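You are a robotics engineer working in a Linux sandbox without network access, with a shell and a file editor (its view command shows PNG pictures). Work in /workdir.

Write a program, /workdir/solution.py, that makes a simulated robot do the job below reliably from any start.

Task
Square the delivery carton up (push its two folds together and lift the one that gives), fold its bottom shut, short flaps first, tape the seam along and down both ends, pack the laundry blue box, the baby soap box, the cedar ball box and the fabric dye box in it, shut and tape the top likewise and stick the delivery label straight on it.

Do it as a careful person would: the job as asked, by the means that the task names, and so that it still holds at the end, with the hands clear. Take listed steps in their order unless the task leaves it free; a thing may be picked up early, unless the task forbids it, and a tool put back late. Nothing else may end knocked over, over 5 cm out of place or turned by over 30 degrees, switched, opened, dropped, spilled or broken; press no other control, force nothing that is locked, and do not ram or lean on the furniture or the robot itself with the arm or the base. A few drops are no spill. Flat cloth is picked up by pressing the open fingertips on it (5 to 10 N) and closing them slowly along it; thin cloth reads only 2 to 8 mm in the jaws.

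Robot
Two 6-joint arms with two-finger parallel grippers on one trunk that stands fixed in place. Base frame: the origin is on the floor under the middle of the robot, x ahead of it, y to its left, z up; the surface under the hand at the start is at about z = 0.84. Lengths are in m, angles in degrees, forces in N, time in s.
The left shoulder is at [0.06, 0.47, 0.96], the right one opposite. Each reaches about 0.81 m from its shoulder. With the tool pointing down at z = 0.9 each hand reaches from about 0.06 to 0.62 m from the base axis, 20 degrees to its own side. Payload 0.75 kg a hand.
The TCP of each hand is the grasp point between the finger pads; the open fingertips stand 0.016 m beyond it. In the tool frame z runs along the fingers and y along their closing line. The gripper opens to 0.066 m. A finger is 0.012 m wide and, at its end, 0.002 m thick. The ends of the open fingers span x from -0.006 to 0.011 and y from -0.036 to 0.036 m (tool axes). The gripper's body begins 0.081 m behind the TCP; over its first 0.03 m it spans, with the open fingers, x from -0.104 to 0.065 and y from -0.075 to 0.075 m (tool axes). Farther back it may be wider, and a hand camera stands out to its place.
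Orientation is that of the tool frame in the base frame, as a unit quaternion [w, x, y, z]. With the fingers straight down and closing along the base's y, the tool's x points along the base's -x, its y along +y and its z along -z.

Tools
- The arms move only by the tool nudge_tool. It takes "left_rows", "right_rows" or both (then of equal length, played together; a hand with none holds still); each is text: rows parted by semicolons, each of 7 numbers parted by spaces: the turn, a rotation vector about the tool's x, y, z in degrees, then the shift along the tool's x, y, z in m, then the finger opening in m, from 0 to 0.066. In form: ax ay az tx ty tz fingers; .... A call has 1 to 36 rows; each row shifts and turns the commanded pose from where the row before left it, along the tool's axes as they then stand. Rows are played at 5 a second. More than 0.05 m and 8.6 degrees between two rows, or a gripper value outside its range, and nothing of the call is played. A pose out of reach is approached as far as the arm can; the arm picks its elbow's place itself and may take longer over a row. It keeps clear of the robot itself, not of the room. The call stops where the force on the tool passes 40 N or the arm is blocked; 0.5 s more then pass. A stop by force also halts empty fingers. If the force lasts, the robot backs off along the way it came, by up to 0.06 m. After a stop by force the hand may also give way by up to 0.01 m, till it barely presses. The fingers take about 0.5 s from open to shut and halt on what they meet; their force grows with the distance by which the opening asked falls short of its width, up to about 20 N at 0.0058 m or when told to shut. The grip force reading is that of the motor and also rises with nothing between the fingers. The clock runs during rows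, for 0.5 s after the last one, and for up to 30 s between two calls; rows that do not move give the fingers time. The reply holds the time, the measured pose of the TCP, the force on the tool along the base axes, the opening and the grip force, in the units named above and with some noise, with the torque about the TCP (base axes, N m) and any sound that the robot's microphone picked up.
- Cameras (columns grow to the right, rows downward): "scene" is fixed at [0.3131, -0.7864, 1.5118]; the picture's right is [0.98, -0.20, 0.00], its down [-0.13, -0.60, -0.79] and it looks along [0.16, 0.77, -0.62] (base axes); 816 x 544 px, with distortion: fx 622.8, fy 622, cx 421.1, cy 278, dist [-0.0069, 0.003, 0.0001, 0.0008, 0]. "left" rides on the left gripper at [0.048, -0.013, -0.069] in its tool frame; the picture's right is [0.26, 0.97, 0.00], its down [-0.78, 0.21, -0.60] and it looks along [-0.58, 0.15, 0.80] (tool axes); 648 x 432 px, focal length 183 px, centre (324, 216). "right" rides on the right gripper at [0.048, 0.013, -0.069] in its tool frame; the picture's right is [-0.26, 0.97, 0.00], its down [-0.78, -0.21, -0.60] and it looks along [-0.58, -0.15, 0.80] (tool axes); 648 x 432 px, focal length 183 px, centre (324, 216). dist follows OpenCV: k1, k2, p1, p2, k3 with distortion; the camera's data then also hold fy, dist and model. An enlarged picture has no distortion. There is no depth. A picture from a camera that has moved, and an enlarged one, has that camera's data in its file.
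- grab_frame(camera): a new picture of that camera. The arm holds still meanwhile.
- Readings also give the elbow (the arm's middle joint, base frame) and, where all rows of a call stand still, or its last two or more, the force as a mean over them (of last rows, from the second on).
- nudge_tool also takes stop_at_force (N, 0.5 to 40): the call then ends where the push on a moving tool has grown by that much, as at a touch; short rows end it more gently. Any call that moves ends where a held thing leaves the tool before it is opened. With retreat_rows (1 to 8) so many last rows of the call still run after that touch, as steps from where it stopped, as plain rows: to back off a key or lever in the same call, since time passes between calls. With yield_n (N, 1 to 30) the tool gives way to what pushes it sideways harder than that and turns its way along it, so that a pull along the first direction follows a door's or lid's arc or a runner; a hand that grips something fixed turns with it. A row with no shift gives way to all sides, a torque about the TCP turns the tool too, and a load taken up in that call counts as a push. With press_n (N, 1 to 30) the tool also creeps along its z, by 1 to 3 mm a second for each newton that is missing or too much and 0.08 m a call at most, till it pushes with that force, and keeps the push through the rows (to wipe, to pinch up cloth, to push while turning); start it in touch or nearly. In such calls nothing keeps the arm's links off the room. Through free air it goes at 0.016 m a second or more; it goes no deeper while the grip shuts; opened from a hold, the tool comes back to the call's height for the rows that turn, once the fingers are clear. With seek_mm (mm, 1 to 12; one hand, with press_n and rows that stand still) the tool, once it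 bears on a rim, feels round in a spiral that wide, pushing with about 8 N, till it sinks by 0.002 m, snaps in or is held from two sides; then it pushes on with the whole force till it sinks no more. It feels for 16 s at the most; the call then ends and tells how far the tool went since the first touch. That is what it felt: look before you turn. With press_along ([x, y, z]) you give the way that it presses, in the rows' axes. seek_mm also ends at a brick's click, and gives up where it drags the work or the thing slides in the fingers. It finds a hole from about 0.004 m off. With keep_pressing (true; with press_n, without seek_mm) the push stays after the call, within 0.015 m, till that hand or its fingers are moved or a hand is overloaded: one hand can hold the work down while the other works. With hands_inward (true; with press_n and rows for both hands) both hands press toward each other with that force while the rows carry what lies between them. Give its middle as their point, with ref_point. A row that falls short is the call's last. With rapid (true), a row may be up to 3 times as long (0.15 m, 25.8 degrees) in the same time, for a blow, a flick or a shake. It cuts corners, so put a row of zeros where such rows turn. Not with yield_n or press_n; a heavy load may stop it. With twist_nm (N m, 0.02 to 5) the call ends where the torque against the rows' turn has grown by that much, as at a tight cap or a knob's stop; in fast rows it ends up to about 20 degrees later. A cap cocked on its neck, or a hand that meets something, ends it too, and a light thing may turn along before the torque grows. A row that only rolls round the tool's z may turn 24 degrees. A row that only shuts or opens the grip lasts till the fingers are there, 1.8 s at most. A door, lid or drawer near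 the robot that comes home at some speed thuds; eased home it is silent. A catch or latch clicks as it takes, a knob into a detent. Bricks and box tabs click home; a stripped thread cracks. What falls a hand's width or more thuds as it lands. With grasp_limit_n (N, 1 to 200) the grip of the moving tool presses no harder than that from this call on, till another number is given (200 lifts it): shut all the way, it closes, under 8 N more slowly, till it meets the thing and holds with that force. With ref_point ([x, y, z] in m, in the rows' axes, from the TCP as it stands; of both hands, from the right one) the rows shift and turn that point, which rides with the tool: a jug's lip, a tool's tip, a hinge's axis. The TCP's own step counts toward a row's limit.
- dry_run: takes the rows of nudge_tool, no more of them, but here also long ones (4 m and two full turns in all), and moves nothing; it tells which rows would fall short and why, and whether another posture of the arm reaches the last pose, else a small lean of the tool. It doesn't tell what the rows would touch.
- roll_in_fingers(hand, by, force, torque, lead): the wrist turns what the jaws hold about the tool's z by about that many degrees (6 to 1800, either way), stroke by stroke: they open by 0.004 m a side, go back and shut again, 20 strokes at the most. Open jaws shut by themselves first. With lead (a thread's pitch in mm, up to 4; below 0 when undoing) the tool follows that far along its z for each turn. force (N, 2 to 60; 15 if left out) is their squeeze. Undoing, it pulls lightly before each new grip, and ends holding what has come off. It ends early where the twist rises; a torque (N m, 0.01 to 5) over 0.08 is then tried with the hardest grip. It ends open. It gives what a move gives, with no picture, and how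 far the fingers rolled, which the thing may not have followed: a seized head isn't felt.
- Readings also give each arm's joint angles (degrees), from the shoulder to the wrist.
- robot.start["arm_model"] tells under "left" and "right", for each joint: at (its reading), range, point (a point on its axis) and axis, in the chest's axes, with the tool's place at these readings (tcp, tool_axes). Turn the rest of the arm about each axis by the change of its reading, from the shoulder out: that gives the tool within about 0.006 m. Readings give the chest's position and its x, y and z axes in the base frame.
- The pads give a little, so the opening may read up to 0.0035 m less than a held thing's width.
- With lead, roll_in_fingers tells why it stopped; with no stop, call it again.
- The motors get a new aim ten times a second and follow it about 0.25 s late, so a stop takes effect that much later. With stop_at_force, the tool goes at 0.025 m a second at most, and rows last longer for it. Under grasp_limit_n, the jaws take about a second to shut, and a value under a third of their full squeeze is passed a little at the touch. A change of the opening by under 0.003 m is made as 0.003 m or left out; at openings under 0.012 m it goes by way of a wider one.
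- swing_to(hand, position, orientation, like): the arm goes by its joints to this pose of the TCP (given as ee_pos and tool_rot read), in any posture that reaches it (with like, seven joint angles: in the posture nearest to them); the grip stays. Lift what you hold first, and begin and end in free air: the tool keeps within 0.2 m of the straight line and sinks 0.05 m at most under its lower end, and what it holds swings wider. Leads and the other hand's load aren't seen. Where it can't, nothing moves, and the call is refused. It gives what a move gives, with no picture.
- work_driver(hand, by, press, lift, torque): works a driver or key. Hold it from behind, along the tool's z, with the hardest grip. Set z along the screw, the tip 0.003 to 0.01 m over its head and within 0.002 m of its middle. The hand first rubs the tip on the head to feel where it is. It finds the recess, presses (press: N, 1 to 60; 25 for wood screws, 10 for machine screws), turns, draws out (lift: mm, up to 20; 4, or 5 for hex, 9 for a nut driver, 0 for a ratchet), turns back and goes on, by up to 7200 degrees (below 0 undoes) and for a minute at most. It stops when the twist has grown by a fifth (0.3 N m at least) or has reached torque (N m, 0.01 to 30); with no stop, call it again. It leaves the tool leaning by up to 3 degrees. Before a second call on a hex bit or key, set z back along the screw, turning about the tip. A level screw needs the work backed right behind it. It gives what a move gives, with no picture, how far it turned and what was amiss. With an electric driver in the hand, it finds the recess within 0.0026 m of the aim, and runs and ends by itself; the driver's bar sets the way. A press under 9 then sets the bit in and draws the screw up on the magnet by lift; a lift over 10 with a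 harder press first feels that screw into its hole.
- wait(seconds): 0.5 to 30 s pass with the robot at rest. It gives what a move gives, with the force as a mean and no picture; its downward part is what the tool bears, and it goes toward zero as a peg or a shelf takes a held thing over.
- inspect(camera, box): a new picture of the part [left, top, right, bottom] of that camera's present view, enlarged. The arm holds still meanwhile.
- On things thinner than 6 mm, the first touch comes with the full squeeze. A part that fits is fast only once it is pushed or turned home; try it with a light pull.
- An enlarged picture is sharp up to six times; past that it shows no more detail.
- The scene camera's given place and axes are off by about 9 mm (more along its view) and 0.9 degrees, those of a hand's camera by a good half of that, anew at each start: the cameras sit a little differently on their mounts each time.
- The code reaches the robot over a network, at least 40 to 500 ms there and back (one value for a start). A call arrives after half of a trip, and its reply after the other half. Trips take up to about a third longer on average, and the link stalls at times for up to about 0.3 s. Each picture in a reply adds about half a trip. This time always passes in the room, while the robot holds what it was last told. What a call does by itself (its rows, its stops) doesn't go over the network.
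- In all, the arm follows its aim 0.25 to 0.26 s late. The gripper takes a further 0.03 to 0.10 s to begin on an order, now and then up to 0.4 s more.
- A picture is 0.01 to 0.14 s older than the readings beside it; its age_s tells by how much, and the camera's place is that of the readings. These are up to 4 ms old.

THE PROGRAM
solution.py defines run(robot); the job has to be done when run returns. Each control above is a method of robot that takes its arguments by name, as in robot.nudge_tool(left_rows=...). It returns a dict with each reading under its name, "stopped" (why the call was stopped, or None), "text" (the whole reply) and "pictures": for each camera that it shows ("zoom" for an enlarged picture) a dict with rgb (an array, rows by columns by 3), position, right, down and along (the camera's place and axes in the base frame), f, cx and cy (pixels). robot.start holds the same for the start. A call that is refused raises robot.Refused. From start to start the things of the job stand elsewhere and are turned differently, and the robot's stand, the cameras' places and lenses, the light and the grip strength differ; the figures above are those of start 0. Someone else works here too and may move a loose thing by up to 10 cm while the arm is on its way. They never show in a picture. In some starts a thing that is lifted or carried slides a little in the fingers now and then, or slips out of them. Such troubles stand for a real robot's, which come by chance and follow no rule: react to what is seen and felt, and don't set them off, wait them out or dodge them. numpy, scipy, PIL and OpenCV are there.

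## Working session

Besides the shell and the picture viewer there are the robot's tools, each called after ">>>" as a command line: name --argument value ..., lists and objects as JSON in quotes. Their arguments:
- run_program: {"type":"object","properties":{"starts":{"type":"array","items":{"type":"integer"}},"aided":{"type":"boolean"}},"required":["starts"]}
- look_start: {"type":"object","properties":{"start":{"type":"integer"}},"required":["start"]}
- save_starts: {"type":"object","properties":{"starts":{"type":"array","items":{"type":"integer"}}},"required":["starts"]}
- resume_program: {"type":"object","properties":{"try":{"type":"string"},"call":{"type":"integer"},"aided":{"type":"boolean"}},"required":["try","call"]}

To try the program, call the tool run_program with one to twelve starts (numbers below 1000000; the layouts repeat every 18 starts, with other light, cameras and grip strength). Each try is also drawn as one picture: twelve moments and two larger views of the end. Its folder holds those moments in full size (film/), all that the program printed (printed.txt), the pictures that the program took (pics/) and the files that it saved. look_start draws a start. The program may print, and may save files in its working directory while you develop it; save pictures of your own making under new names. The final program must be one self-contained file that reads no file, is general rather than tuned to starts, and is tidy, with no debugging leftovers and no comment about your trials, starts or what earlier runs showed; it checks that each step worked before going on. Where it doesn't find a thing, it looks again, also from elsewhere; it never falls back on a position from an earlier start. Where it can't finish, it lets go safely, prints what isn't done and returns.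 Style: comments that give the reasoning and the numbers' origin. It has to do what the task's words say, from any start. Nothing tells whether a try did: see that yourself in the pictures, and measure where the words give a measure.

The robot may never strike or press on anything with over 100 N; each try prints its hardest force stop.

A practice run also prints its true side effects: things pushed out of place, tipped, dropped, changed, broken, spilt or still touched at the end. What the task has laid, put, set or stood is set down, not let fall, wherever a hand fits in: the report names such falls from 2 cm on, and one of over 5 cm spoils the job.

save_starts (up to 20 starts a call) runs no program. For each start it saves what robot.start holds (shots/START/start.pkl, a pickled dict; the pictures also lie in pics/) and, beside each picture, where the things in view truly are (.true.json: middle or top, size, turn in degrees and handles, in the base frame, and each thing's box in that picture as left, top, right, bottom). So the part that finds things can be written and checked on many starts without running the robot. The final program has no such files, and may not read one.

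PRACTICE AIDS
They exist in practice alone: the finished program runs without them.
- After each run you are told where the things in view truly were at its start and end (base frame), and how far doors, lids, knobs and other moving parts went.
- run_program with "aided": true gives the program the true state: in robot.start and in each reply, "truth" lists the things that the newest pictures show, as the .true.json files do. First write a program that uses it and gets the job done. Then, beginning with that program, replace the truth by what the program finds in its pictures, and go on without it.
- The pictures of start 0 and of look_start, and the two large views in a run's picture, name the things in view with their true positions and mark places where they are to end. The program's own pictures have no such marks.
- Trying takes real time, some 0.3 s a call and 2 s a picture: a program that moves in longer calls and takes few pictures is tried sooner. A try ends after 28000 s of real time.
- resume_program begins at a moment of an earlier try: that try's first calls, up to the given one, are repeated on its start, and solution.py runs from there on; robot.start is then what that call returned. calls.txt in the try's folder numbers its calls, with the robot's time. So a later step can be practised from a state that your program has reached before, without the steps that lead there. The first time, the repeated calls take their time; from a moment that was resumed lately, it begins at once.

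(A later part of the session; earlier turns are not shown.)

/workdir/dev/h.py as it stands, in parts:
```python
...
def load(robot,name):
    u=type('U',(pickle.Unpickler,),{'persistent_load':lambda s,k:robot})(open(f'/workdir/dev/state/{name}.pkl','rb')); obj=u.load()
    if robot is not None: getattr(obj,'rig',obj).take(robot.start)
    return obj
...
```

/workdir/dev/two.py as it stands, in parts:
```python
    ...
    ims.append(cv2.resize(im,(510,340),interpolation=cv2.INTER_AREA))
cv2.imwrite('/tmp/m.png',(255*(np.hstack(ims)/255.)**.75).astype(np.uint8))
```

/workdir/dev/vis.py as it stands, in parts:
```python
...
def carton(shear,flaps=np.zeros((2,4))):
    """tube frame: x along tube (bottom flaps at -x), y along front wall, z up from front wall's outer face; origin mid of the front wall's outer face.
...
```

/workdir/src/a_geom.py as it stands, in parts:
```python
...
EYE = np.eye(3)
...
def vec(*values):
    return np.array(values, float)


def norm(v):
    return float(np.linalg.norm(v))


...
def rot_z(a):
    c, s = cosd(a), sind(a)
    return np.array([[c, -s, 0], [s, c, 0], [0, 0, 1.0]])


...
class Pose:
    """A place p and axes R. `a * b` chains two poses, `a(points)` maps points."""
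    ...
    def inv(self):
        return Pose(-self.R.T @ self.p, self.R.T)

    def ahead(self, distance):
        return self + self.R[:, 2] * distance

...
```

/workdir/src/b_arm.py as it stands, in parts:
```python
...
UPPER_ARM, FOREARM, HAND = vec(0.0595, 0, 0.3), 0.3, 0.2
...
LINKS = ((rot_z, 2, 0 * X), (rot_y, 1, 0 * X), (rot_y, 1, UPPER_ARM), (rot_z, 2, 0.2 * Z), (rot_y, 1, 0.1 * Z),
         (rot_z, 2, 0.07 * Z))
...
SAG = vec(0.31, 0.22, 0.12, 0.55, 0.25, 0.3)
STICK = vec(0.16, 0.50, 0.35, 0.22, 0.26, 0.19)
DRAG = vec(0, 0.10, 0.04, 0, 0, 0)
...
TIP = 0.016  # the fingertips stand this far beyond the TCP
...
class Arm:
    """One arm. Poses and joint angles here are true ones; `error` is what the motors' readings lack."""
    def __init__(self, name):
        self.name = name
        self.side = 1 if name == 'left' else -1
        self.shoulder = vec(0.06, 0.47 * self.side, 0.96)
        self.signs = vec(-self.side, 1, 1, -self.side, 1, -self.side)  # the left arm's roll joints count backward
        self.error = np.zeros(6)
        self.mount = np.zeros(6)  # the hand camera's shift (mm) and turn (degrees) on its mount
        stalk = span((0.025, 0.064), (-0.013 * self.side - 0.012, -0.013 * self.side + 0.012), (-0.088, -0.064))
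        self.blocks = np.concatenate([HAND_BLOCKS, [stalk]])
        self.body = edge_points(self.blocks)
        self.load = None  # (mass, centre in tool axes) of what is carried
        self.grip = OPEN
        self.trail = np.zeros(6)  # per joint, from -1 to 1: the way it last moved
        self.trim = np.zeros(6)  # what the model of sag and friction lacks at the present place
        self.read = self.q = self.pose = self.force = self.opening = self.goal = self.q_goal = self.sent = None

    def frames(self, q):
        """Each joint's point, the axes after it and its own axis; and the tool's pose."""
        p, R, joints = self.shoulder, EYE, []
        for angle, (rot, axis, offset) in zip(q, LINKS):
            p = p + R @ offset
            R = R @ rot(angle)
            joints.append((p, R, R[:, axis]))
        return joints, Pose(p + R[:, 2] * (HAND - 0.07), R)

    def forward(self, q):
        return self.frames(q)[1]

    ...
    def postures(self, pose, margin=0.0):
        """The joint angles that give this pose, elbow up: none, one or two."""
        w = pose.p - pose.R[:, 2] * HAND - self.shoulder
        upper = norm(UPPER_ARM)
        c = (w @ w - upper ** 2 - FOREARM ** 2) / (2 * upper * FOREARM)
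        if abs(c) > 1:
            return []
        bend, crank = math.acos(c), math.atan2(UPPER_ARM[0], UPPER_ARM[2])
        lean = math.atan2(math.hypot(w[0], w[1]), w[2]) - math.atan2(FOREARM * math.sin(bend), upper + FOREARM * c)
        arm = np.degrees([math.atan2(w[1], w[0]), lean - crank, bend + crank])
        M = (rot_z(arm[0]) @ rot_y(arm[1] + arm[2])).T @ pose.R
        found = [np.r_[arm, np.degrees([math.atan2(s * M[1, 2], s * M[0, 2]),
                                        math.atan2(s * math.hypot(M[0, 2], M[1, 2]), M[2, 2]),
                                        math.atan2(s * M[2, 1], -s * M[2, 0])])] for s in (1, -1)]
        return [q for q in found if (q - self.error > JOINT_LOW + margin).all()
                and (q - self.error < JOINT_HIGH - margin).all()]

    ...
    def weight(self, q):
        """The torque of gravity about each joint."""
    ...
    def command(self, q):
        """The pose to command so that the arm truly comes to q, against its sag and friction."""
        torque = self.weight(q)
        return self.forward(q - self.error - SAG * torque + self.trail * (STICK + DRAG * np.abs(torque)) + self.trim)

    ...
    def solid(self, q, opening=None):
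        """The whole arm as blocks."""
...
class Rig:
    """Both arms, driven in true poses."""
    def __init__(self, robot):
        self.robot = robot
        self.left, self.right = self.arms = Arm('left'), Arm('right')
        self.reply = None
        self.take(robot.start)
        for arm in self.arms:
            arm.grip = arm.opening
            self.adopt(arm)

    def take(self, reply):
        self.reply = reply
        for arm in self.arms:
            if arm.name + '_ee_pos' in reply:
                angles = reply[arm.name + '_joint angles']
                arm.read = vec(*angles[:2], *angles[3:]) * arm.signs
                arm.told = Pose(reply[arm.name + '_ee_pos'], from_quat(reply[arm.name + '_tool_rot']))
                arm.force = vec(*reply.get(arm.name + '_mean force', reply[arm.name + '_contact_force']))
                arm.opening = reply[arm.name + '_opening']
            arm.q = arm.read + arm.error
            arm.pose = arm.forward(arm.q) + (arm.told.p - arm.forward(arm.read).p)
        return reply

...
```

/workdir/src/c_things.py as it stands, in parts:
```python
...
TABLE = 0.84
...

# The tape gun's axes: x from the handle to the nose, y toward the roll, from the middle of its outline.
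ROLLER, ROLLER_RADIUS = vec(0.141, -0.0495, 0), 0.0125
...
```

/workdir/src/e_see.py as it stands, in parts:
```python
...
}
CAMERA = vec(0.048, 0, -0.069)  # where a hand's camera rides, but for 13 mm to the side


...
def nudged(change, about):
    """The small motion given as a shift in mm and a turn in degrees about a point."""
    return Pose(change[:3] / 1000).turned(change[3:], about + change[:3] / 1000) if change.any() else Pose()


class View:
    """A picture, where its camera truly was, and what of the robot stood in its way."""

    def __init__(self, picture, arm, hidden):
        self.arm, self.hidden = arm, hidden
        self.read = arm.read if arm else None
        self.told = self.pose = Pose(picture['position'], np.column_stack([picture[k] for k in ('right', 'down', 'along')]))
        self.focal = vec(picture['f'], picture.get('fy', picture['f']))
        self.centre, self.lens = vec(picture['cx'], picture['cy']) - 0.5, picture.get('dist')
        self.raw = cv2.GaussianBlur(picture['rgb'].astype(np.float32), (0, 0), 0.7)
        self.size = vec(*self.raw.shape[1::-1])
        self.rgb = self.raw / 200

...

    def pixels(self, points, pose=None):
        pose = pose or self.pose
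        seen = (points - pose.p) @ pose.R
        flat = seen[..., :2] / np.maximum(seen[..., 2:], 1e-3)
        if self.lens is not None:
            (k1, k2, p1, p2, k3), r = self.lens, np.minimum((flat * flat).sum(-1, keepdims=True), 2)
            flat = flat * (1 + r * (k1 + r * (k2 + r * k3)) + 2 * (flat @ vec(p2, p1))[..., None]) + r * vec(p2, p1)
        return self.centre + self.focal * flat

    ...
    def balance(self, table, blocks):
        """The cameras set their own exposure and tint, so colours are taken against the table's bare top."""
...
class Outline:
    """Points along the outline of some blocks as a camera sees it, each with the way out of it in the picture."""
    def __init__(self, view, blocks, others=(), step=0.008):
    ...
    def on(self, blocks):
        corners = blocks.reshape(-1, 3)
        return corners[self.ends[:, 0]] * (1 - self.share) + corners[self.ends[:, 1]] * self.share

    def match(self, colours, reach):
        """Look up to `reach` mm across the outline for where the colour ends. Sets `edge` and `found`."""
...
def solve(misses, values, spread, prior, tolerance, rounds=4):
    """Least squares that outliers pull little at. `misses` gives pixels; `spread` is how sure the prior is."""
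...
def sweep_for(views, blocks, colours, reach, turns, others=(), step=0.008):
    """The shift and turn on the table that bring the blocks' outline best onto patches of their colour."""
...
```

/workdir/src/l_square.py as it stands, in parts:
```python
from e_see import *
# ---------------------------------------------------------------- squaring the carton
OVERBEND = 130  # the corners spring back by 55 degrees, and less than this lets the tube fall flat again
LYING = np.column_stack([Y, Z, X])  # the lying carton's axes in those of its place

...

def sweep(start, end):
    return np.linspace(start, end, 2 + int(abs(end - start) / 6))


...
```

```bash
cd /workdir; python3 - <<'E'
import re
s=open('src/e_see.py').read()
old=s[s.index("    def __init__(self, picture, arm, hidden):"):s.index("    def pixels(self, points, pose=None):")]
new='''    def __init__(self, picture, rig, camera):
        self.arm = {arm.name: arm for arm in rig.arms}.get(camera)
        self.rig, self.states = rig, {arm: (arm.read, arm.opening) for arm in rig.arms}
        self.told = Pose(picture['position'], np.column_stack([picture[key] for key in ('right', 'down', 'along')]))
        if self.arm:
            self.told = self.arm.forward(self.arm.read).inv() * self.told
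        self.focal = vec(picture['f'], picture.get('fy', picture['f']))
        self.centre, self.lens = vec(picture['cx'], picture['cy']) - 0.5, picture.get('dist')
        self.raw = cv2.GaussianBlur(picture['rgb'].astype(np.float32), (0, 0), 0.7)
        self.size, self.rgb = vec(*self.raw.shape[1::-1]), self.raw / 200
        self.update()

    def placed(self, mount, error):
        """The camera's pose, if it sits off by `mount` and its arm's readings lack `error`."""
        pose = nudged(mount, self.told.p) * self.told
        return self.arm.forward(self.states[self.arm][0] + error) * pose if self.arm else pose

    def update(self):
        """Work out pose and hidden parts from the calibration as it now stands."""
        self.pose = self.placed(self.arm.mount, self.arm.error) if self.arm else self.placed(self.rig.mount, None)
        self.hidden = np.concatenate([arm.solid(read + arm.error, opening)[-6 if arm is self.arm else 0:]
                                      for arm, (read, opening) in self.states.items()])

'''
s=s.replace(old,new).replace("CAMERA = vec(0.048, 0, -0.069)  # where a hand's camera rides, but for 13 mm to the side\n","")
open('src/e_see.py','w').write(s)
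s=open('src/b_arm.py').read()
s=s.replace("        self.reply = None\n        self.take(robot.start)","        self.reply = None\n        self.mount = np.zeros(6)  # the scene camera's shift (mm) and turn (degrees)\n        self.take(robot.start)")
open('src/b_arm.py','w').write(s)
E
python3 - <<'E'
import json,glob,pickle,numpy as np
for s in range(18):
    T={}
    for f in glob.glob(f'/workdir/shots/{s}/pics/*.true.json'):
        for t in json.load(open(f)): T[t['name']]=t
    st=pickle.load(open(f'/workdir/shots/{s}/start.pkl','rb'))
    g=lambda n:(*T[n]['centre'][:2],T[n].get('yaw')) if n in T else None
    print(s,np.round(st['pictures']['scene']['position'],2),np.round(st['left_ee_pos'],2),np.round(st['right_ee_pos'],2),g('delivery carton left wall'),g('red tape gun'),g('delivery label'),T.get('delivery carton left wall',{}).get('axis'))
print(set(n for f in glob.glob('/workdir/shots/*/pics/*.true.json') for n in [t['name'] for t in json.load(open(f))] if 'carton' not in n))
E
```

```text
Traceback (most recent call last):
  File "<stdin>", line 5, in <module>
TypeError: string indices must be integers, not 'str'
```

```bash
cd /workdir; cat >> dev/h.py <<'E'
def shot_truth(s):
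    T={}
    for f in glob.glob(f'/workdir/shots/{s}/pics/*.true.json'):
        d=json.load(open(f))
        for t in (d if isinstance(d,list) else d['things']): T[t['name'].replace('delivery ','')]=t
    return T
E
python3 - <<'E'
import sys; sys.path.insert(0,'/workdir/dev')
from h import *
N=set()
for s in range(18):
    T=shot_truth(s); N|=set(T)
    st=pickle.load(open(f'/workdir/shots/{s}/start.pkl','rb'))
    g=lambda n:(*T[n]['centre'][:2],T[n].get('yaw')) if n in T else None
    print(s,np.round(st['pictures']['scene']['position'],2),np.round(st['left_ee_pos'],2),np.round(st['right_ee_pos'],2),g('carton left wall'),g('red tape gun'),g('label'),T.get('carton left wall',{}).get('axis',[0,0])[1])
print([n for n in N if 'carton' not in n])
E
```

```text
0 [ 0.31 -0.79  1.51] [0.32 0.16 1.06] [ 0.27 -0.1   1.11] (0.445, -0.08, None) None (0.566, 0.141, -89.0) 0.0
1 [ 0.28 -0.63  1.66] [0.32 0.16 1.1 ] [ 0.28 -0.09  1.06] (0.445, -0.08, None) None (0.552, 0.143, -90.0) 0.0
2 [ 0.06 -0.78  1.86] [0.34 0.24 1.1 ] [ 0.28 -0.08  1.06] (0.495, -0.03, None) None (0.614, 0.195, -90.0) 0.0
3 [ 0.13 -0.54  1.6 ] [0.29 0.21 1.12] [ 0.29 -0.04  1.06] (0.445, 0.02, None) None (0.564, 0.233, -90.0) 0.0
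4 [ 0.33 -0.48  1.84] [0.35 0.69 1.05] [ 0.31 -0.18  1.1 ] (0.545, -0.13, None) None (0.66, 0.095, -90.0) 0.0
5 [ 0.22 -0.51  1.7 ] [0.3  0.19 1.14] [ 0.28 -0.06  1.06] (0.445, -0.03, None) None (0.56, 0.195, -90.0) 0.0
6 [-0.04 -0.89  2.27] [0.29 0.2  1.12] [ 0.28 -0.06  1.09] (0.445, 0.02, None) None (0.563, 0.235, -88.0) 0.0
7 [ 0.17 -0.67  1.6 ] [0.33 0.14 1.06] [ 0.27 -0.11  1.06] (0.445, -0.08, None) None (0.554, 0.137, -91.0) 0.0
8 [ 0.24 -0.77  1.53] [0.31 0.17 1.06] [ 0.27 -0.1   1.06] (0.445, -0.08, None) None (0.56, 0.145, -90.0) 0.0
9 [ 0.26 -0.76  1.5 ] [0.27 0.1  1.1 ] [ 0.27 -0.09  1.06] (0.445, -0.08, None) None (0.558, 0.134, -91.0) 0.0
10 [ 0.23 -0.73  1.47] [0.31 0.17 1.1 ] [ 0.27 -0.1   1.06] (0.495, -0.03, None) None (0.61, 0.195, -90.0) 0.0
11 [ 0.1  -0.63  1.58] [0.35 0.24 1.09] [ 0.27 -0.1   1.09] (0.444, -0.032, None) None (0.554, 0.181, -92.0) 0.01
12 [ 0.21 -0.57  1.68] [0.32 0.15 1.06] [ 0.26 -0.13  1.11] (0.445, -0.08, None) None (0.56, 0.145, -90.0) 0.0
13 [ 0.22 -0.64  1.62] [0.26 0.13 1.09] [ 0.27 -0.1   1.06] (0.445, -0.08, None) None (0.56, 0.145, -90.0) 0.0
14 [ 0.35 -0.8   1.55] [0.35 0.69 1.05] [ 0.32 -0.14  1.06] (0.495, -0.13, None) None (0.609, 0.086, -91.0) 0.0
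15 [ 0.26 -0.54  1.69] [0.34 0.24 1.06] [ 0.28 -0.09  1.06] (0.445, -0.03, None) None (0.562, 0.194, -90.0) 0.0
16 [ 0.04 -0.99  1.72] [0.32 0.15 1.06] [ 0.33 -0.14  1.06] (0.445, -0.08, None) None (0.554, 0.136, -92.0) 0.0
17 [0.08 0.92 1.63] [0.27 0.11 1.06] [ 0.31 -0.17  1.06] (0.445, -0.08, None) None (0.56, 0.145, -90.0) 0.0
['goods board', 'label feeder', 'fabric dye box', 'laundry blue box', 'label', 'baby soap box', 'cedar ball box']
```

```bash
cd /workdir; python3 - <<'E'
s=open('src/l_square.py').read()
a=s.index("LYING = np"); b=s.index("def sweep(start")
lying=s[a:b]
s=s[:a]+"\n\n"+s[b:]
s=s.replace("from e_see import *","from h_look import *")
open('src/l_square.py','w').write(s)
c=open('src/c_things.py').read()
c=c.replace("# The tape gun's axes",lying+"# The tape gun's axes")
open('src/c_things.py','w').write(c)
E
cat > src/f_calibrate.py <<'E'
from e_see import *
# ---------------------------------------------------------------- calibration


def on_table(values, height=TABLE):
    return Pose((values[0], values[1], height), rot_z(values[2]))


def flat_blocks(values):
    return lying(on_table(values), 2).blocks()


def calibrate(rig, views, place):
    """Find what the joints' readings lack and how the cameras sit, from the outline of the flat carton.

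    `place` is roughly where that lies. Returns it better, and for each view the share of the outline that agrees."""
    arms = rig.arms
    # The joints' zeros are off by about 2 degrees; the other figures are the cameras' stated errors.
    spread = np.r_[np.tile([2.0] * 6 + [4.0] * 3 + [0.6] * 3, 2), [9.0] * 3, [0.9] * 3, 0.03, 0.03, 5]
    prior = values = np.r_[np.zeros(30), place]

    def share_of(view, values):
        if not view.arm:
            return values[24:30], None
        first = 12 * arms.index(view.arm)
        return values[first + 6:first + 12], values[first:first + 6]

    for reach in (None, 20, 10, 5, 3, 3):
        blocks, outlines = flat_blocks(values[30:]), []
        for view in views:
            # At first a camera may be off by so much that the outline has to be searched for.
            seen = blocks if reach else sweep_for([view], blocks, ['card'], 0.064, (-8, -4, 0, 4, 8))(blocks)
            outlines.append(Outline(view, seen, step=0.012).match(['card'], reach or 12))

        def misses(values):
            blocks = flat_blocks(values[30:])
            return np.concatenate([line.misses(line.on(blocks), line.view.placed(*share_of(line.view, values)))
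                                   for line in outlines])

        values = solve(misses, values, spread, prior, max(0.5, (reach or 36) / 6))[0]
        (arms[0].error, arms[0].mount, arms[1].error, arms[1].mount, rig.mount) = values[:30].reshape(5, 6)
        for view in views:
            view.update()
    blocks = flat_blocks(values[30:])
    return values[30:], [(np.abs(line.misses(line.on(blocks))) < 1.3).sum() / max(len(line.at), 25) for line in outlines]
E
echo "from f_calibrate import *" > src/h_look.py
cat >> dev/h.py <<'E'
def draw(view,lines=(),blocks=None,scale=1,gain=1,crop=None,pad=25):
    """balanced picture with outlines (green found / red not) and optional wire blocks"""
    im=np.clip(view.rgb*200*gain,0,255).astype(np.uint8)[:,:,::-1]; o=np.zeros(2)
    if crop is not None:
        p=view.pixels(np.reshape(crop,(-1,3))); lo=np.clip(p.min(0)-pad,0,view.size-20).astype(int); hi=np.clip(p.max(0)+pad,lo+20,view.size).astype(int); im=im[lo[1]:hi[1],lo[0]:hi[0]]; o=lo
        scale=min(scale/im.shape[1],scale*.75/im.shape[0])
    im=cv2.resize(im,None,fx=scale,fy=scale,interpolation=cv2.INTER_CUBIC); P=lambda p:tuple(int(v) for v in np.clip(((p-o+.5)*scale-.5)*16,-1e6,1e6))
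    if blocks is not None:
        for B in blocks:
            p=view.pixels(B)
            if ((B-view.pose.p)@view.pose.R[:,2]).min()>.01:
                for a,b in EDGES: cv2.line(im,P(p[a]),P(p[b]),(255,255,0),1,cv2.LINE_AA,4)
    for L in lines:
        for a,e,f in zip(L.at,L.edge,L.found):
            cv2.circle(im,P(a),14,(0,255,0) if f and norm(e-a)<1.3 else (255,0,255) if f else (0,0,255),-1,cv2.LINE_AA,4)
    return im
def sheet(ims,cols,w=None,path='/tmp/m.png',tags=None):
    w=w or ims[0].shape[1]; h=max(int(i.shape[0]*min(1,w/i.shape[1])) for i in ims); out=np.zeros((h*-(-len(ims)//cols),w*cols,3),np.uint8)
    for k,i in enumerate(ims):
        if i.shape[1]>w: i=cv2.resize(i,(w,int(i.shape[0]*w/i.shape[1])),interpolation=cv2.INTER_AREA)
        y,x=k//cols*h,k%cols*w; out[y:y+i.shape[0],x:x+i.shape[1]]=i
        cv2.putText(out,str(tags[k] if tags else k),(x+3,y+12),0,.42,(255,255,0),1,cv2.LINE_AA)
    cv2.imwrite(path,out)
E
cat > dev/cal3.py <<'E'
import sys; sys.path.insert(0,'/workdir/dev')
from h import *
class R0: pass
BARE=np.array([(x,y,TABLE) for x in np.arange(.29,.7,.015) for y in np.arange(-.7,.33,.015)])
def data(s):
    D=pickle.load(open(f'/workdir/runs/009_start{s}/log.pkl','rb')); r=R0(); r.start=pickle.load(open(f'/workdir/shots/{s}/start.pkl','rb')); rig=Rig(r); V=[]
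    place=vec(D['c'][0],D['c'][1]+.075,0)
    for e in D['log']:
        if e['pic'] is None: continue
        for a in rig.arms: a.read=e['q'].copy() if a.name==e['h'] else vec(20*a.side,-20,100,0,80,0); a.opening=e['g']
        V.append(View(e['pic'],rig,e['h']))
    for a in rig.arms: a.read=vec(20*a.side,-20,100,0,80,0)
    V.append(View(D['scene'],rig,'scene'))
    for v in V: v.balance(BARE,flat_blocks(place))
    return rig,V,place
def reset(rig,V):
    for a in rig.arms: a.error=np.zeros(6); a.mount=np.zeros(6)
    rig.mount=np.zeros(6)
    for v in V: v.update()
if __name__=='__main__':
  for s in (0,3,8):
    rig,V,place=data(s); t=time.time()
    p,sh=calibrate(rig,V,place+(.012,-.01,2)); print(s,'%.1fs'%(time.time()-t),p-place,np.round(np.percentile(sh,[0,25,50,100]),2),round(sh[-1],2))
    for a in rig.arms: print('  ',a.error.round(2),a.mount.round(1))
    print('  ',rig.mount.round(1))
    if s==0: sheet([draw(v,[Outline(v,flat_blocks(p)).match(['card'],3)]) for v in V[::8]+V[-1:]][1:],3,540)
E
python3 dev/cal3.py
```

```text
0 8.0s [ 0.003 -0.001  0.193] [0.01 0.97 1.   1.  ] 0.92
   [ 1.76 -0.21  0.03 -5.09 -0.03  0.58] [ 0.2 -1.8 -1.4  0.4 -0.   0.1]
   [ 0.39 -0.13  0.39 -1.16 -1.53 -1.83] [-5.3 -2.4  4.7 -0.1 -0.4 -0.1]
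   [ -5.1 -10.7   3.4   0.4   0.6   0.6]
3 7.5s [0.    0.001 0.3  ] [0.83 0.99 1.   1.  ] 1.0
   [-0.07  0.04  0.16  0.72  0.12 -2.68] [ 4.7 -5.6 -0.7  0.6  0.  -0.2]
   [ 1.83  0.19 -0.1  -4.27 -1.08  3.72] [-2.6 -2.   5.   0.3  0.8  0.4]
   [ 13.7   5.6 -10.7  -0.4  -0.6  -0.6]
8 8.2s [-0.001  0.004  0.646] [0.85 1.   1.   1.  ] 1.0
   [-0.24  0.33 -0.25  2.21  2.21 -2.66] [ 1.1  0.6 -5.3  0.2  0.4 -0.2]
   [ 0.99  0.12 -0.17 -0.72 -0.6   2.2 ] [-2.1  2.7  6.  -0.1  0.4  0.1]
   [ 2.1  0.6  1.5 -0.  -0.6  0.5]
```

View /tmp/m.png

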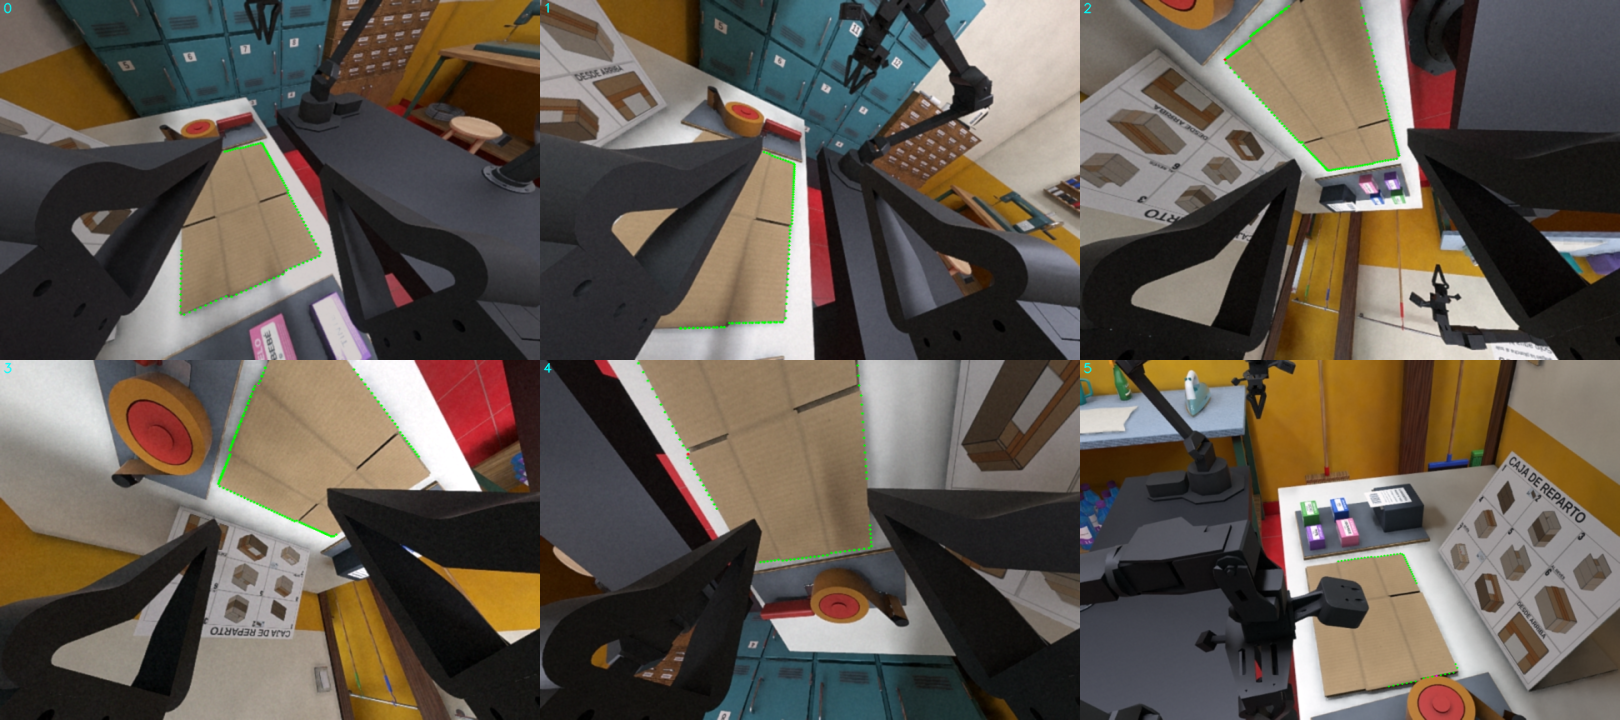

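```bash
cd /workdir; cat > dev/cal4.py <<'E'
from cal3 import *
S=[]
for s in (0,3,8):
    rig,V,place=data(s); p,sh=calibrate(rig,V,place); B=flat_blocks(p); Bt=flat_blocks(place)
    for a in rig.arms:
        L=[Outline(v,B,step=.02).match(['card'],3) for v,x in zip(V,sh) if v.arm is a and x>.7]
        S.append((a,L,[l.on(Bt) for l in L],[a.weight(l.view.states[a][0]+a.error) for l in L],np.r_[a.error,a.mount]))
pickle.dump([(a.name,[(l.view.states[a][0],l.view.told,l.view.focal,l.view.centre,P[l.found],l.edge[l.found],l.normal[l.found],t) for l,P,t in zip(L,Ps,T)],x) for a,L,Ps,T,x in S],open('/tmp/cal4.pkl','wb'))
E
cd dev; python3 cal4.py; cat > cal5.py <<'E'
from h import *
S=pickle.load(open('/tmp/cal4.pkl','rb')); A={n:Arm(n) for n in('left','right')}
print('tau range',np.percentile([e[-1] for _,E,_ in S for e in E],[5,50,95],axis=0).round(2))
def res(name,E,x,k):
    a=A[name]; o=[]
    for q,told,f,c,P,e,n,t in E:
        pose=a.forward(q+x[:6]+np.r_[0,k[:5]]*t+np.r_[0,k[5:10]]*np.tanh(t/.05))*nudged(x[6:12],told.p)*told+x[12:15]/1000
        s=(P-pose.p)@pose.R; o.append(((e-c-f*x[15]*s[:,:2]/s[:,2:]-k[10:12])*n).sum(1))
    return np.concatenate(o)
for label,ks,xs in (('none',[1e-6]*12,[1e-6]*4),('centre',[1e-6]*10+[1,1],[1e-6]*4),('flex',[.5,.5,2,2,3]+[1e-6]*5+[1,1],[1e-6]*4),('flex+bl',[.5,.5,2,2,3]+[.5]*5+[1,1],[1e-6]*4),('+base,f',[.5,.5,2,2,3]+[.5]*5+[1,1],[3,3,3,.01])):
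    sx=np.r_[[2]*6,[4]*3,[.6]*3,xs]; p0=np.r_[np.zeros(15),1]; sp=np.r_[np.tile(sx,6),ks]; pr=np.r_[np.tile(p0,6),np.zeros(12)]
    v=np.r_[np.concatenate([np.r_[x,0,0,0,1] for _,_,x in S]),np.zeros(12)]
    F=lambda v:np.concatenate([res(n,E,v[16*i:16*i+16],v[96:]) for i,(n,E,_) in enumerate(S)])
    v,d=solve(F,v,sp,pr,.5,2); r=F(v); print(label,'med %.3f rms %.3f'%(np.median(np.abs(r)),np.sqrt(np.mean(np.minimum(r*r,2)))),'k',v[96:].round(2),'\n     +-',d[96:].round(2))
    if label[0] in 'f+':
        for i in range(6): print('     ',v[16*i:16*i+6].round(2),v[16*i+6:16*i+15].round(1),v[16*i+15].round(4))
E
python3 cal5.py
```

```text
tau range [[ 0.    2.75  3.12 -0.52 -0.15 -0.07]
 [ 0.    6.05  3.39  0.02  0.1  -0.  ]
 [ 0.    7.73  3.72  0.52  0.48  0.07]]
none med 0.290 rms 0.495 k [ 0. -0.  0. -0. -0.  0.  0.  0. -0. -0.  0. -0.] 
     +- [0. 0. 0. 0. 0. 0. 0. 0. 0. 0. 0. 0.]
centre med 0.290 rms 0.494 k [ 0.   -0.    0.   -0.   -0.    0.    0.    0.   -0.   -0.    0.1  -0.06] 
     +- [0.   0.   0.   0.   0.   0.   0.   0.   0.   0.   0.15 0.17]
flex med 0.276 rms 0.484 k [ 0.02 -0.02  0.02 -0.02 -0.51 -0.    0.    0.   -0.    0.    0.08  0.04] 
     +- [0.01 0.06 0.07 0.06 0.53 0.   0.   0.   0.   0.   0.15 0.17]
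      [ 1.62 -0.58  0.43 -5.1   0.02  0.6 ] [ 0.4 -1.6 -2.4  0.4 -0.1  0.1 -0.   0.   0. ] 1.0
      [ 0.6  -0.43  0.88 -1.08 -1.67 -1.65] [-5.  -2.1  3.6 -0.2 -0.4 -0.1 -0.   0.  -0. ] 1.0
      [-0.18  0.02  0.01  0.79  0.21 -2.66] [ 4.7 -5.6 -1.1  0.5  0.  -0.2  0.  -0.   0. ] 1.0
      [ 1.75 -0.06  0.15 -4.22 -1.1   3.77] [-2.7 -1.9  4.8  0.2  0.8  0.4 -0.   0.   0. ] 1.0
      [-0.48  0.38 -0.55  2.37  2.13 -2.51] [ 1.4  0.4 -2.9  0.   0.3 -0.2  0.  -0.   0. ] 1.0
      [ 0.48 -0.14  0.18 -0.63 -0.55  2.25] [-1.7  2.6  5.1 -0.2  0.4  0.1 -0.   0.  -0. ] 1.0
flex+bl med 0.275 rms 0.479 k [ 0.02 -0.05 -0.09  0.05 -0.84 -0.03  0.07  0.04 -0.02  0.03  0.03  0.02] 
     +- [0.01 0.06 0.09 0.09 1.94 0.43 0.43 0.02 0.02 0.14 0.15 0.17]
      [ 1.62 -0.51  0.42 -5.1   0.03  0.59] [ 0.5 -1.7 -2.5  0.4 -0.1  0.1 -0.   0.   0. ] 1.0
      [ 0.61 -0.39  0.89 -1.09 -1.66 -1.63] [-5.  -2.1  3.7 -0.2 -0.4 -0.1 -0.   0.  -0. ] 1.0
      [-0.18  0.08  0.03  0.78  0.2  -2.66] [ 4.7 -5.7 -1.1  0.5  0.  -0.2  0.  -0.   0. ] 1.0
      [ 1.74 -0.    0.17 -4.23 -1.09  3.77] [-2.5 -1.9  4.8  0.3  0.8  0.4 -0.   0.   0. ] 1.0
      [-0.47  0.42 -0.52  2.37  2.12 -2.5 ] [ 1.3  0.4 -3.   0.   0.3 -0.2  0.  -0.   0. ] 1.0
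      [ 0.47 -0.12  0.22 -0.63 -0.55  2.24] [-1.7  2.6  5.1 -0.2  0.4  0.1 -0.   0.  -0. ] 1.0
+base,f med 0.174 rms 0.363 k [ 0.01 -0.03 -0.12  0.05 -0.26  0.    0.04  0.02 -0.03 -0.01 -0.02  0.01] 
     +- [0.01 0.06 0.09 0.08 1.92 0.43 0.43 0.02 0.02 0.14 0.14 0.17]
      [ 1.55 -0.11  0.05 -5.11 -0.05  0.56] [ 0.1 -1.9 -1.5  0.4 -0.   0.1 -0.6  2.8  1.6] 0.9996
      [ 0.29 -0.37  0.58 -1.13 -1.52 -1.79] [-4.5 -2.2  3.  -0.1 -0.4 -0.1 -2.9  1.9 -1.3] 1.0046
      [-0.23  0.11  0.31  0.78  0.15 -2.64] [ 5.2 -5.9 -0.8  0.5 -0.  -0.2  1.7 -1.   2.6] 0.9998
      [ 1.47  0.33 -0.1  -4.32 -1.04  3.64] [-1.5 -1.9  4.3  0.3  0.7  0.4 -2.6  2.1  1.1] 1.0023
      [-0.7   0.19 -0.11  2.23  2.21 -2.58] [ 1.7  0.3 -5.9  0.1  0.3 -0.3  5.5 -1.8 -0.3] 1.0014
      [ 0.29 -0.04 -0.04 -0.72 -0.54  2.16] [-1.5  2.6  4.8 -0.1  0.4  0.1 -2.6  1.  -1.1] 1.0019
```

```bash
cd /workdir/dev; cat > cal6.py <<'E'
from h import *
import b_arm
S=pickle.load(open('/tmp/cal4.pkl','rb')); A={n:Arm(n) for n in('left','right')}
def fk(a,q,L):
    p,R=a.shoulder,EYE
    for i,(ang,(rot,ax,off)) in enumerate(zip(q,LINKS)):
        p=p+R@(off+(vec(L[0],0,L[1]) if i==2 else vec(L[2],0,L[3]) if i==3 else vec(L[4],0,0) if i==1 else 0*X)/1000); R=R@rot(ang)
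    return Pose(p+R[:,2]*(HAND-.07),R)
G={'base':[3]*3,'tilt':[.5]*2,'len':[2]*5,'ecc':[.7]*12,'f':[.01],'flex':[.2,.3,1,1],'cc':[1,1]}
def res(name,E,x,use):
    a=A[name]; o=[]; g={}; i=12
    for k in G:
        g[k]=x[i:i+len(G[k])] if k in use else np.zeros(len(G[k])); i+=len(G[k])*(k in use)
    Bm=nudged(np.r_[g['base'],g['tilt'],0],a.shoulder); M=nudged(x[6:12],E[0][1].p)
    for q,told,f,c,P,e,n,t in E:
        pose=Bm*fk(a,q+x[:6]+g['ecc'][:6]*np.sin(np.radians(q))+g['ecc'][6:]*np.cos(np.radians(q))+np.r_[0,g['flex'],0]*t,g['len'])*M*told
        s=(P-pose.p)@pose.R; o.append(((e-c-g['cc']-f*(1+g['f'])*s[:,:2]/s[:,2:])*n).sum(1))
    return np.concatenate(o)
for use in ([],['f'],['base'],['tilt'],['len'],['ecc'],['flex'],['base','len'],['base','tilt'],['ecc','len'],['base','ecc'],list(G)):
    sp=np.r_[[2]*6,[4]*3,[.6]*3,sum([G[k] for k in G if k in use],[])]; out=[]; V=[]
    for n,E,x in S:
        F=lambda v:res(n,E,v,use); v,d=solve(F,np.r_[x,np.zeros(len(sp)-12)],sp,0*sp,.5,3); out.append(np.median(np.abs(F(v)))); V.append(v)
    print(use,np.round(out,3),'%.3f'%np.mean(out))
    if use in (['ecc'],['len'],['base']): print(np.round(np.array(V)[:,12:],1))
E
python3 cal6.py
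```

```text
[] [0.216 0.357 0.226 0.397 0.275 0.265] 0.289
['f'] [0.213 0.341 0.228 0.387 0.273 0.277] 0.287
['base'] [0.135 0.178 0.184 0.298 0.139 0.166] 0.183
[[-0.6  3.2  1.9]
 [-3.6  2.  -0.2]
 [ 1.6 -0.9  3.2]
 [-3.   2.1  2.1]
 [ 6.  -1.7  0.3]
 [-3.1  1.  -0.3]]
['tilt'] [0.213 0.314 0.157 0.303 0.273 0.246] 0.251
['len'] [0.181 0.298 0.189 0.378 0.234 0.216] 0.249
[[-0.3 -1.1  0.  -1.2 -0.7]
 [-0.4 -1.4  0.2 -0.9 -0.7]
 [ 0.3  1.6 -1.4  1.1 -0.5]
 [-0.2 -0.8  0.1  0.5 -0.5]
 [ 0.5  1.8 -0.2  0.9  0.9]
 [-0.2 -1.2  0.5 -1.2 -1.1]]
['ecc'] [0.157 0.24  0.211 0.341 0.199 0.177] 0.221
[[ 0.1  0.2  0.2  0.   0.1  0.1  0.1  0.1  0.1 -0.  -0.1 -0. ]
 [ 0.2  0.   0.1 -0.2 -0.  -0.   0.3  0.3  0.1 -0.1 -0.1 -0.1]
 [ 0.   0.2 -0.2  0.1  0.1  0.  -0.2  0.  -0.4  0.1 -0.1  0. ]
 [ 0.4  0.2 -0.   0.1  0.1  0.1  0.4  0.3 -0.1  0.1 -0.1  0.1]
 [-0.2 -0.4  0.1 -0.   0.2  0.  -0.3  0.1  0.3 -0.   0.4  0. ]
 [ 0.2  0.2  0.1 -0.2 -0.1 -0.   0.2 -0.2  0.   0.1 -0.1 -0. ]]
['flex'] [0.176 0.27  0.208 0.388 0.265 0.19 ] 0.249
['base', 'len'] [0.139 0.171 0.184 0.292 0.142 0.15 ] 0.180
['base', 'tilt'] [0.133 0.165 0.154 0.181 0.139 0.158] 0.155
['ecc', 'len'] [0.143 0.239 0.177 0.338 0.172 0.159] 0.205
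['base', 'ecc'] [0.127 0.156 0.17  0.24  0.127 0.148] 0.161
['base', 'tilt', 'len', 'ecc', 'f', 'flex', 'cc'] [0.112 0.149 0.134 0.164 0.114 0.139] 0.135
```

```bash
cd /workdir; python3 - <<'E'
s=open('src/b_arm.py').read()
s=s.replace('''        self.error = np.zeros(6)
        self.mount''','''        self.error = np.zeros(6)
        self.base = self.drawn = Pose(self.shoulder)  # where the arm truly stands, and where its controller has it
        self.mount''')
s=s.replace('''    def frames(self, q):
        """Each joint's point, the axes after it and its own axis; and the tool's pose."""
        p, R, joints = self.shoulder, EYE, []''','''    def frames(self, q, base=None):
        """Each joint's point, the axes after it and its own axis; and the tool's pose."""
        p, R, joints = (base or self.base).p, (base or self.base).R, []''')
s=s.replace('''    def forward(self, q):
        return self.frames(q)[1]''','''    def forward(self, q, base=None):
        return self.frames(q, base)[1]''')
s=s.replace('''        w = pose.p - pose.R[:, 2] * HAND - self.shoulder
        upper''','''        pose = self.base.inv() * pose
        w = pose.p - pose.R[:, 2] * HAND
        upper''')
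s=s.replace('''        return self.forward(q - self.error - SAG * torque + self.trail * (STICK + DRAG * np.abs(torque)) + self.trim)''','''        lead = self.trail * (STICK + DRAG * np.abs(torque)) - SAG * torque + self.trim
        return self.forward(q - self.error + lead, self.drawn)''')
s=s.replace("arm.told.p - arm.forward(arm.read).p","arm.told.p - arm.forward(arm.read, arm.drawn).p")
open('src/b_arm.py','w').write(s)
s=open('src/e_see.py').read()
s=s.replace("self.arm.forward(self.arm.read).inv() * self.told","self.arm.forward(self.arm.read, self.arm.drawn).inv() * self.told")
s=s.replace('''    def placed(self, mount, error):
        """The camera's pose, if it sits off by `mount` and its arm's readings lack `error`."""
        pose = nudged(mount, self.told.p) * self.told
        return self.arm.forward(self.states[self.arm][0] + error) * pose if self.arm else pose''','''    def placed(self, mount, error=None, base=None):
        """The camera's pose, if it sits off by `mount`, its arm's readings lack `error` and the arm stands at `base`."""
        pose = nudged(mount, self.told.p) * self.told
        return self.arm.forward(self.states[self.arm][0] + error, base) * pose if self.arm else pose''')
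s=s.replace("self.placed(self.rig.mount, None)","self.placed(self.rig.mount)")
open('src/e_see.py','w').write(s)
s=open('src/f_calibrate.py').read()
s=s[:s.index("    arms = rig.arms")]+'''    # Per arm: the joints' zeros are off by about 2 degrees, the camera by half of the scene camera's stated 9 mm and
    # 0.9 degrees, and the foot by a few millimetres and tenths of a degree.
    spread = np.r_[np.tile([2.0] * 6 + [4.0] * 3 + [0.6] * 3 + [FOOT*2.5] * 3 + [FOOT*0.25] * 2, 2), [9.0] * 3, [0.9] * 3, 0.03, 0.03, 5]
    prior = values = np.r_[np.zeros(40), place]

    def settings(values):
        found = {None: (values[34:40],)}
        for arm, own in zip(rig.arms, (values[:17], values[17:34])):
            found[arm] = own[6:12], own[:6], nudged(np.r_[own[12:], 0], arm.shoulder) * arm.drawn
        return found

    for reach in (None, 20, 10, 5, 3):
        blocks, outlines = flat_blocks(values[40:]), []
        for view in views:
            # At first a camera may be off by so much that the outline has to be searched for.
            seen = blocks if reach else sweep_for([view], blocks, ['card'], 0.064, (-8, -4, 0, 4, 8))(blocks)
            outlines.append(Outline(view, seen, step=0.012).match(['card'], reach or 12))

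        def misses(values):
            blocks, found = flat_blocks(values[40:]), settings(values)
            return np.concatenate([line.misses(line.on(blocks), line.view.placed(*found[line.view.arm]))
                                   for line in outlines])

        values = solve(misses, values, spread, prior, max(0.5, (reach or 36) / 6), 3)[0]
        rig.mount = values[34:40]
        for arm in rig.arms:
            arm.mount, arm.error, arm.base = settings(values)[arm]
        for view in views:
            view.update()
    blocks = flat_blocks(values[40:])
    return values[40:], [(np.abs(line.misses(line.on(blocks))) < 1.3).sum() / max(len(line.at), 25) for line in outlines]
FOOT=1
'''
open('src/f_calibrate.py','w').write(s)
E
sed -i 's/a.error=np.zeros(6); a.mount=np.zeros(6)/a.error=np.zeros(6); a.mount=np.zeros(6); a.base=a.drawn/' dev/cal3.py
cat > dev/cal7.py <<'E'
from cal3 import *
import f_calibrate
def pick(V,a,n,rng):
    W=[v for v in V if v.arm is a]; Q=np.array([v.states[a][0] for v in W])*vec(2,2,2,.7,1,.7); I=[rng.integers(len(W))]
    while len(I)<n: I.append(np.linalg.norm(Q[:,None]-Q[I],axis=2).min(1).argmax())
    return [W[i] for i in I]
for s in (0,3,8):
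    rig,V,place=data(s); f_calibrate.FOOT=1; p0,sh=calibrate(rig,V,place); V=[v for v,x in zip(V,sh) if x>.7 or not v.arm]
    tcp=lambda p:np.array([on_table(p).inv()(v.arm.forward(v.states[v.arm][0]+v.arm.error).ahead(TIP).p) for v in V if v.arm])
    T0=tcp(p0)
    for foot,n in ((1e-4,8),(1,6),(1,9),(1,12)):
        out=[]
        for k in range(3):
            reset(rig,V); f_calibrate.FOOT=foot; rng=np.random.default_rng(k); U=pick(V,rig.left,n,rng)+pick(V,rig.right,n,rng)+V[-1:]
            p,sh=calibrate(rig,U,place+(.012,-.01,2)); e=np.linalg.norm(tcp(p)-T0,axis=1)*1000; out.append('%.1f/%.1f'%(np.median(e),e.max()))
        print(s,foot,n,*out)
E
cd dev; time python3 cal7.py
```

```text
0 0.0001 8 0.9/1.6 1.1/2.1 0.6/1.7
0 1 6 0.7/1.7 0.9/2.2 0.8/2.3
0 1 9 0.5/0.7 0.6/1.6 0.4/1.0
0 1 12 0.3/0.6 0.4/1.1 0.4/0.6
3 0.0001 8 2.1/4.5 2.6/4.8 2.1/4.5
3 1 6 1.6/3.1 1.0/1.9 1.6/3.1
3 1 9 0.6/0.9 0.5/1.3 0.6/0.9
3 1 12 0.5/0.8 0.3/0.8 0.5/0.8
8 0.0001 8 1.2/1.9 1.1/1.7 0.9/1.5
8 1 6 0.8/1.2 1.5/2.1 0.8/1.4
8 1 9 0.3/1.1 0.5/1.1 0.6/1.1
8 1 12 0.3/0.4 0.3/0.5 0.2/0.5
real	2m9.478s
user	2m53.591s
sys	0m0.962s
```

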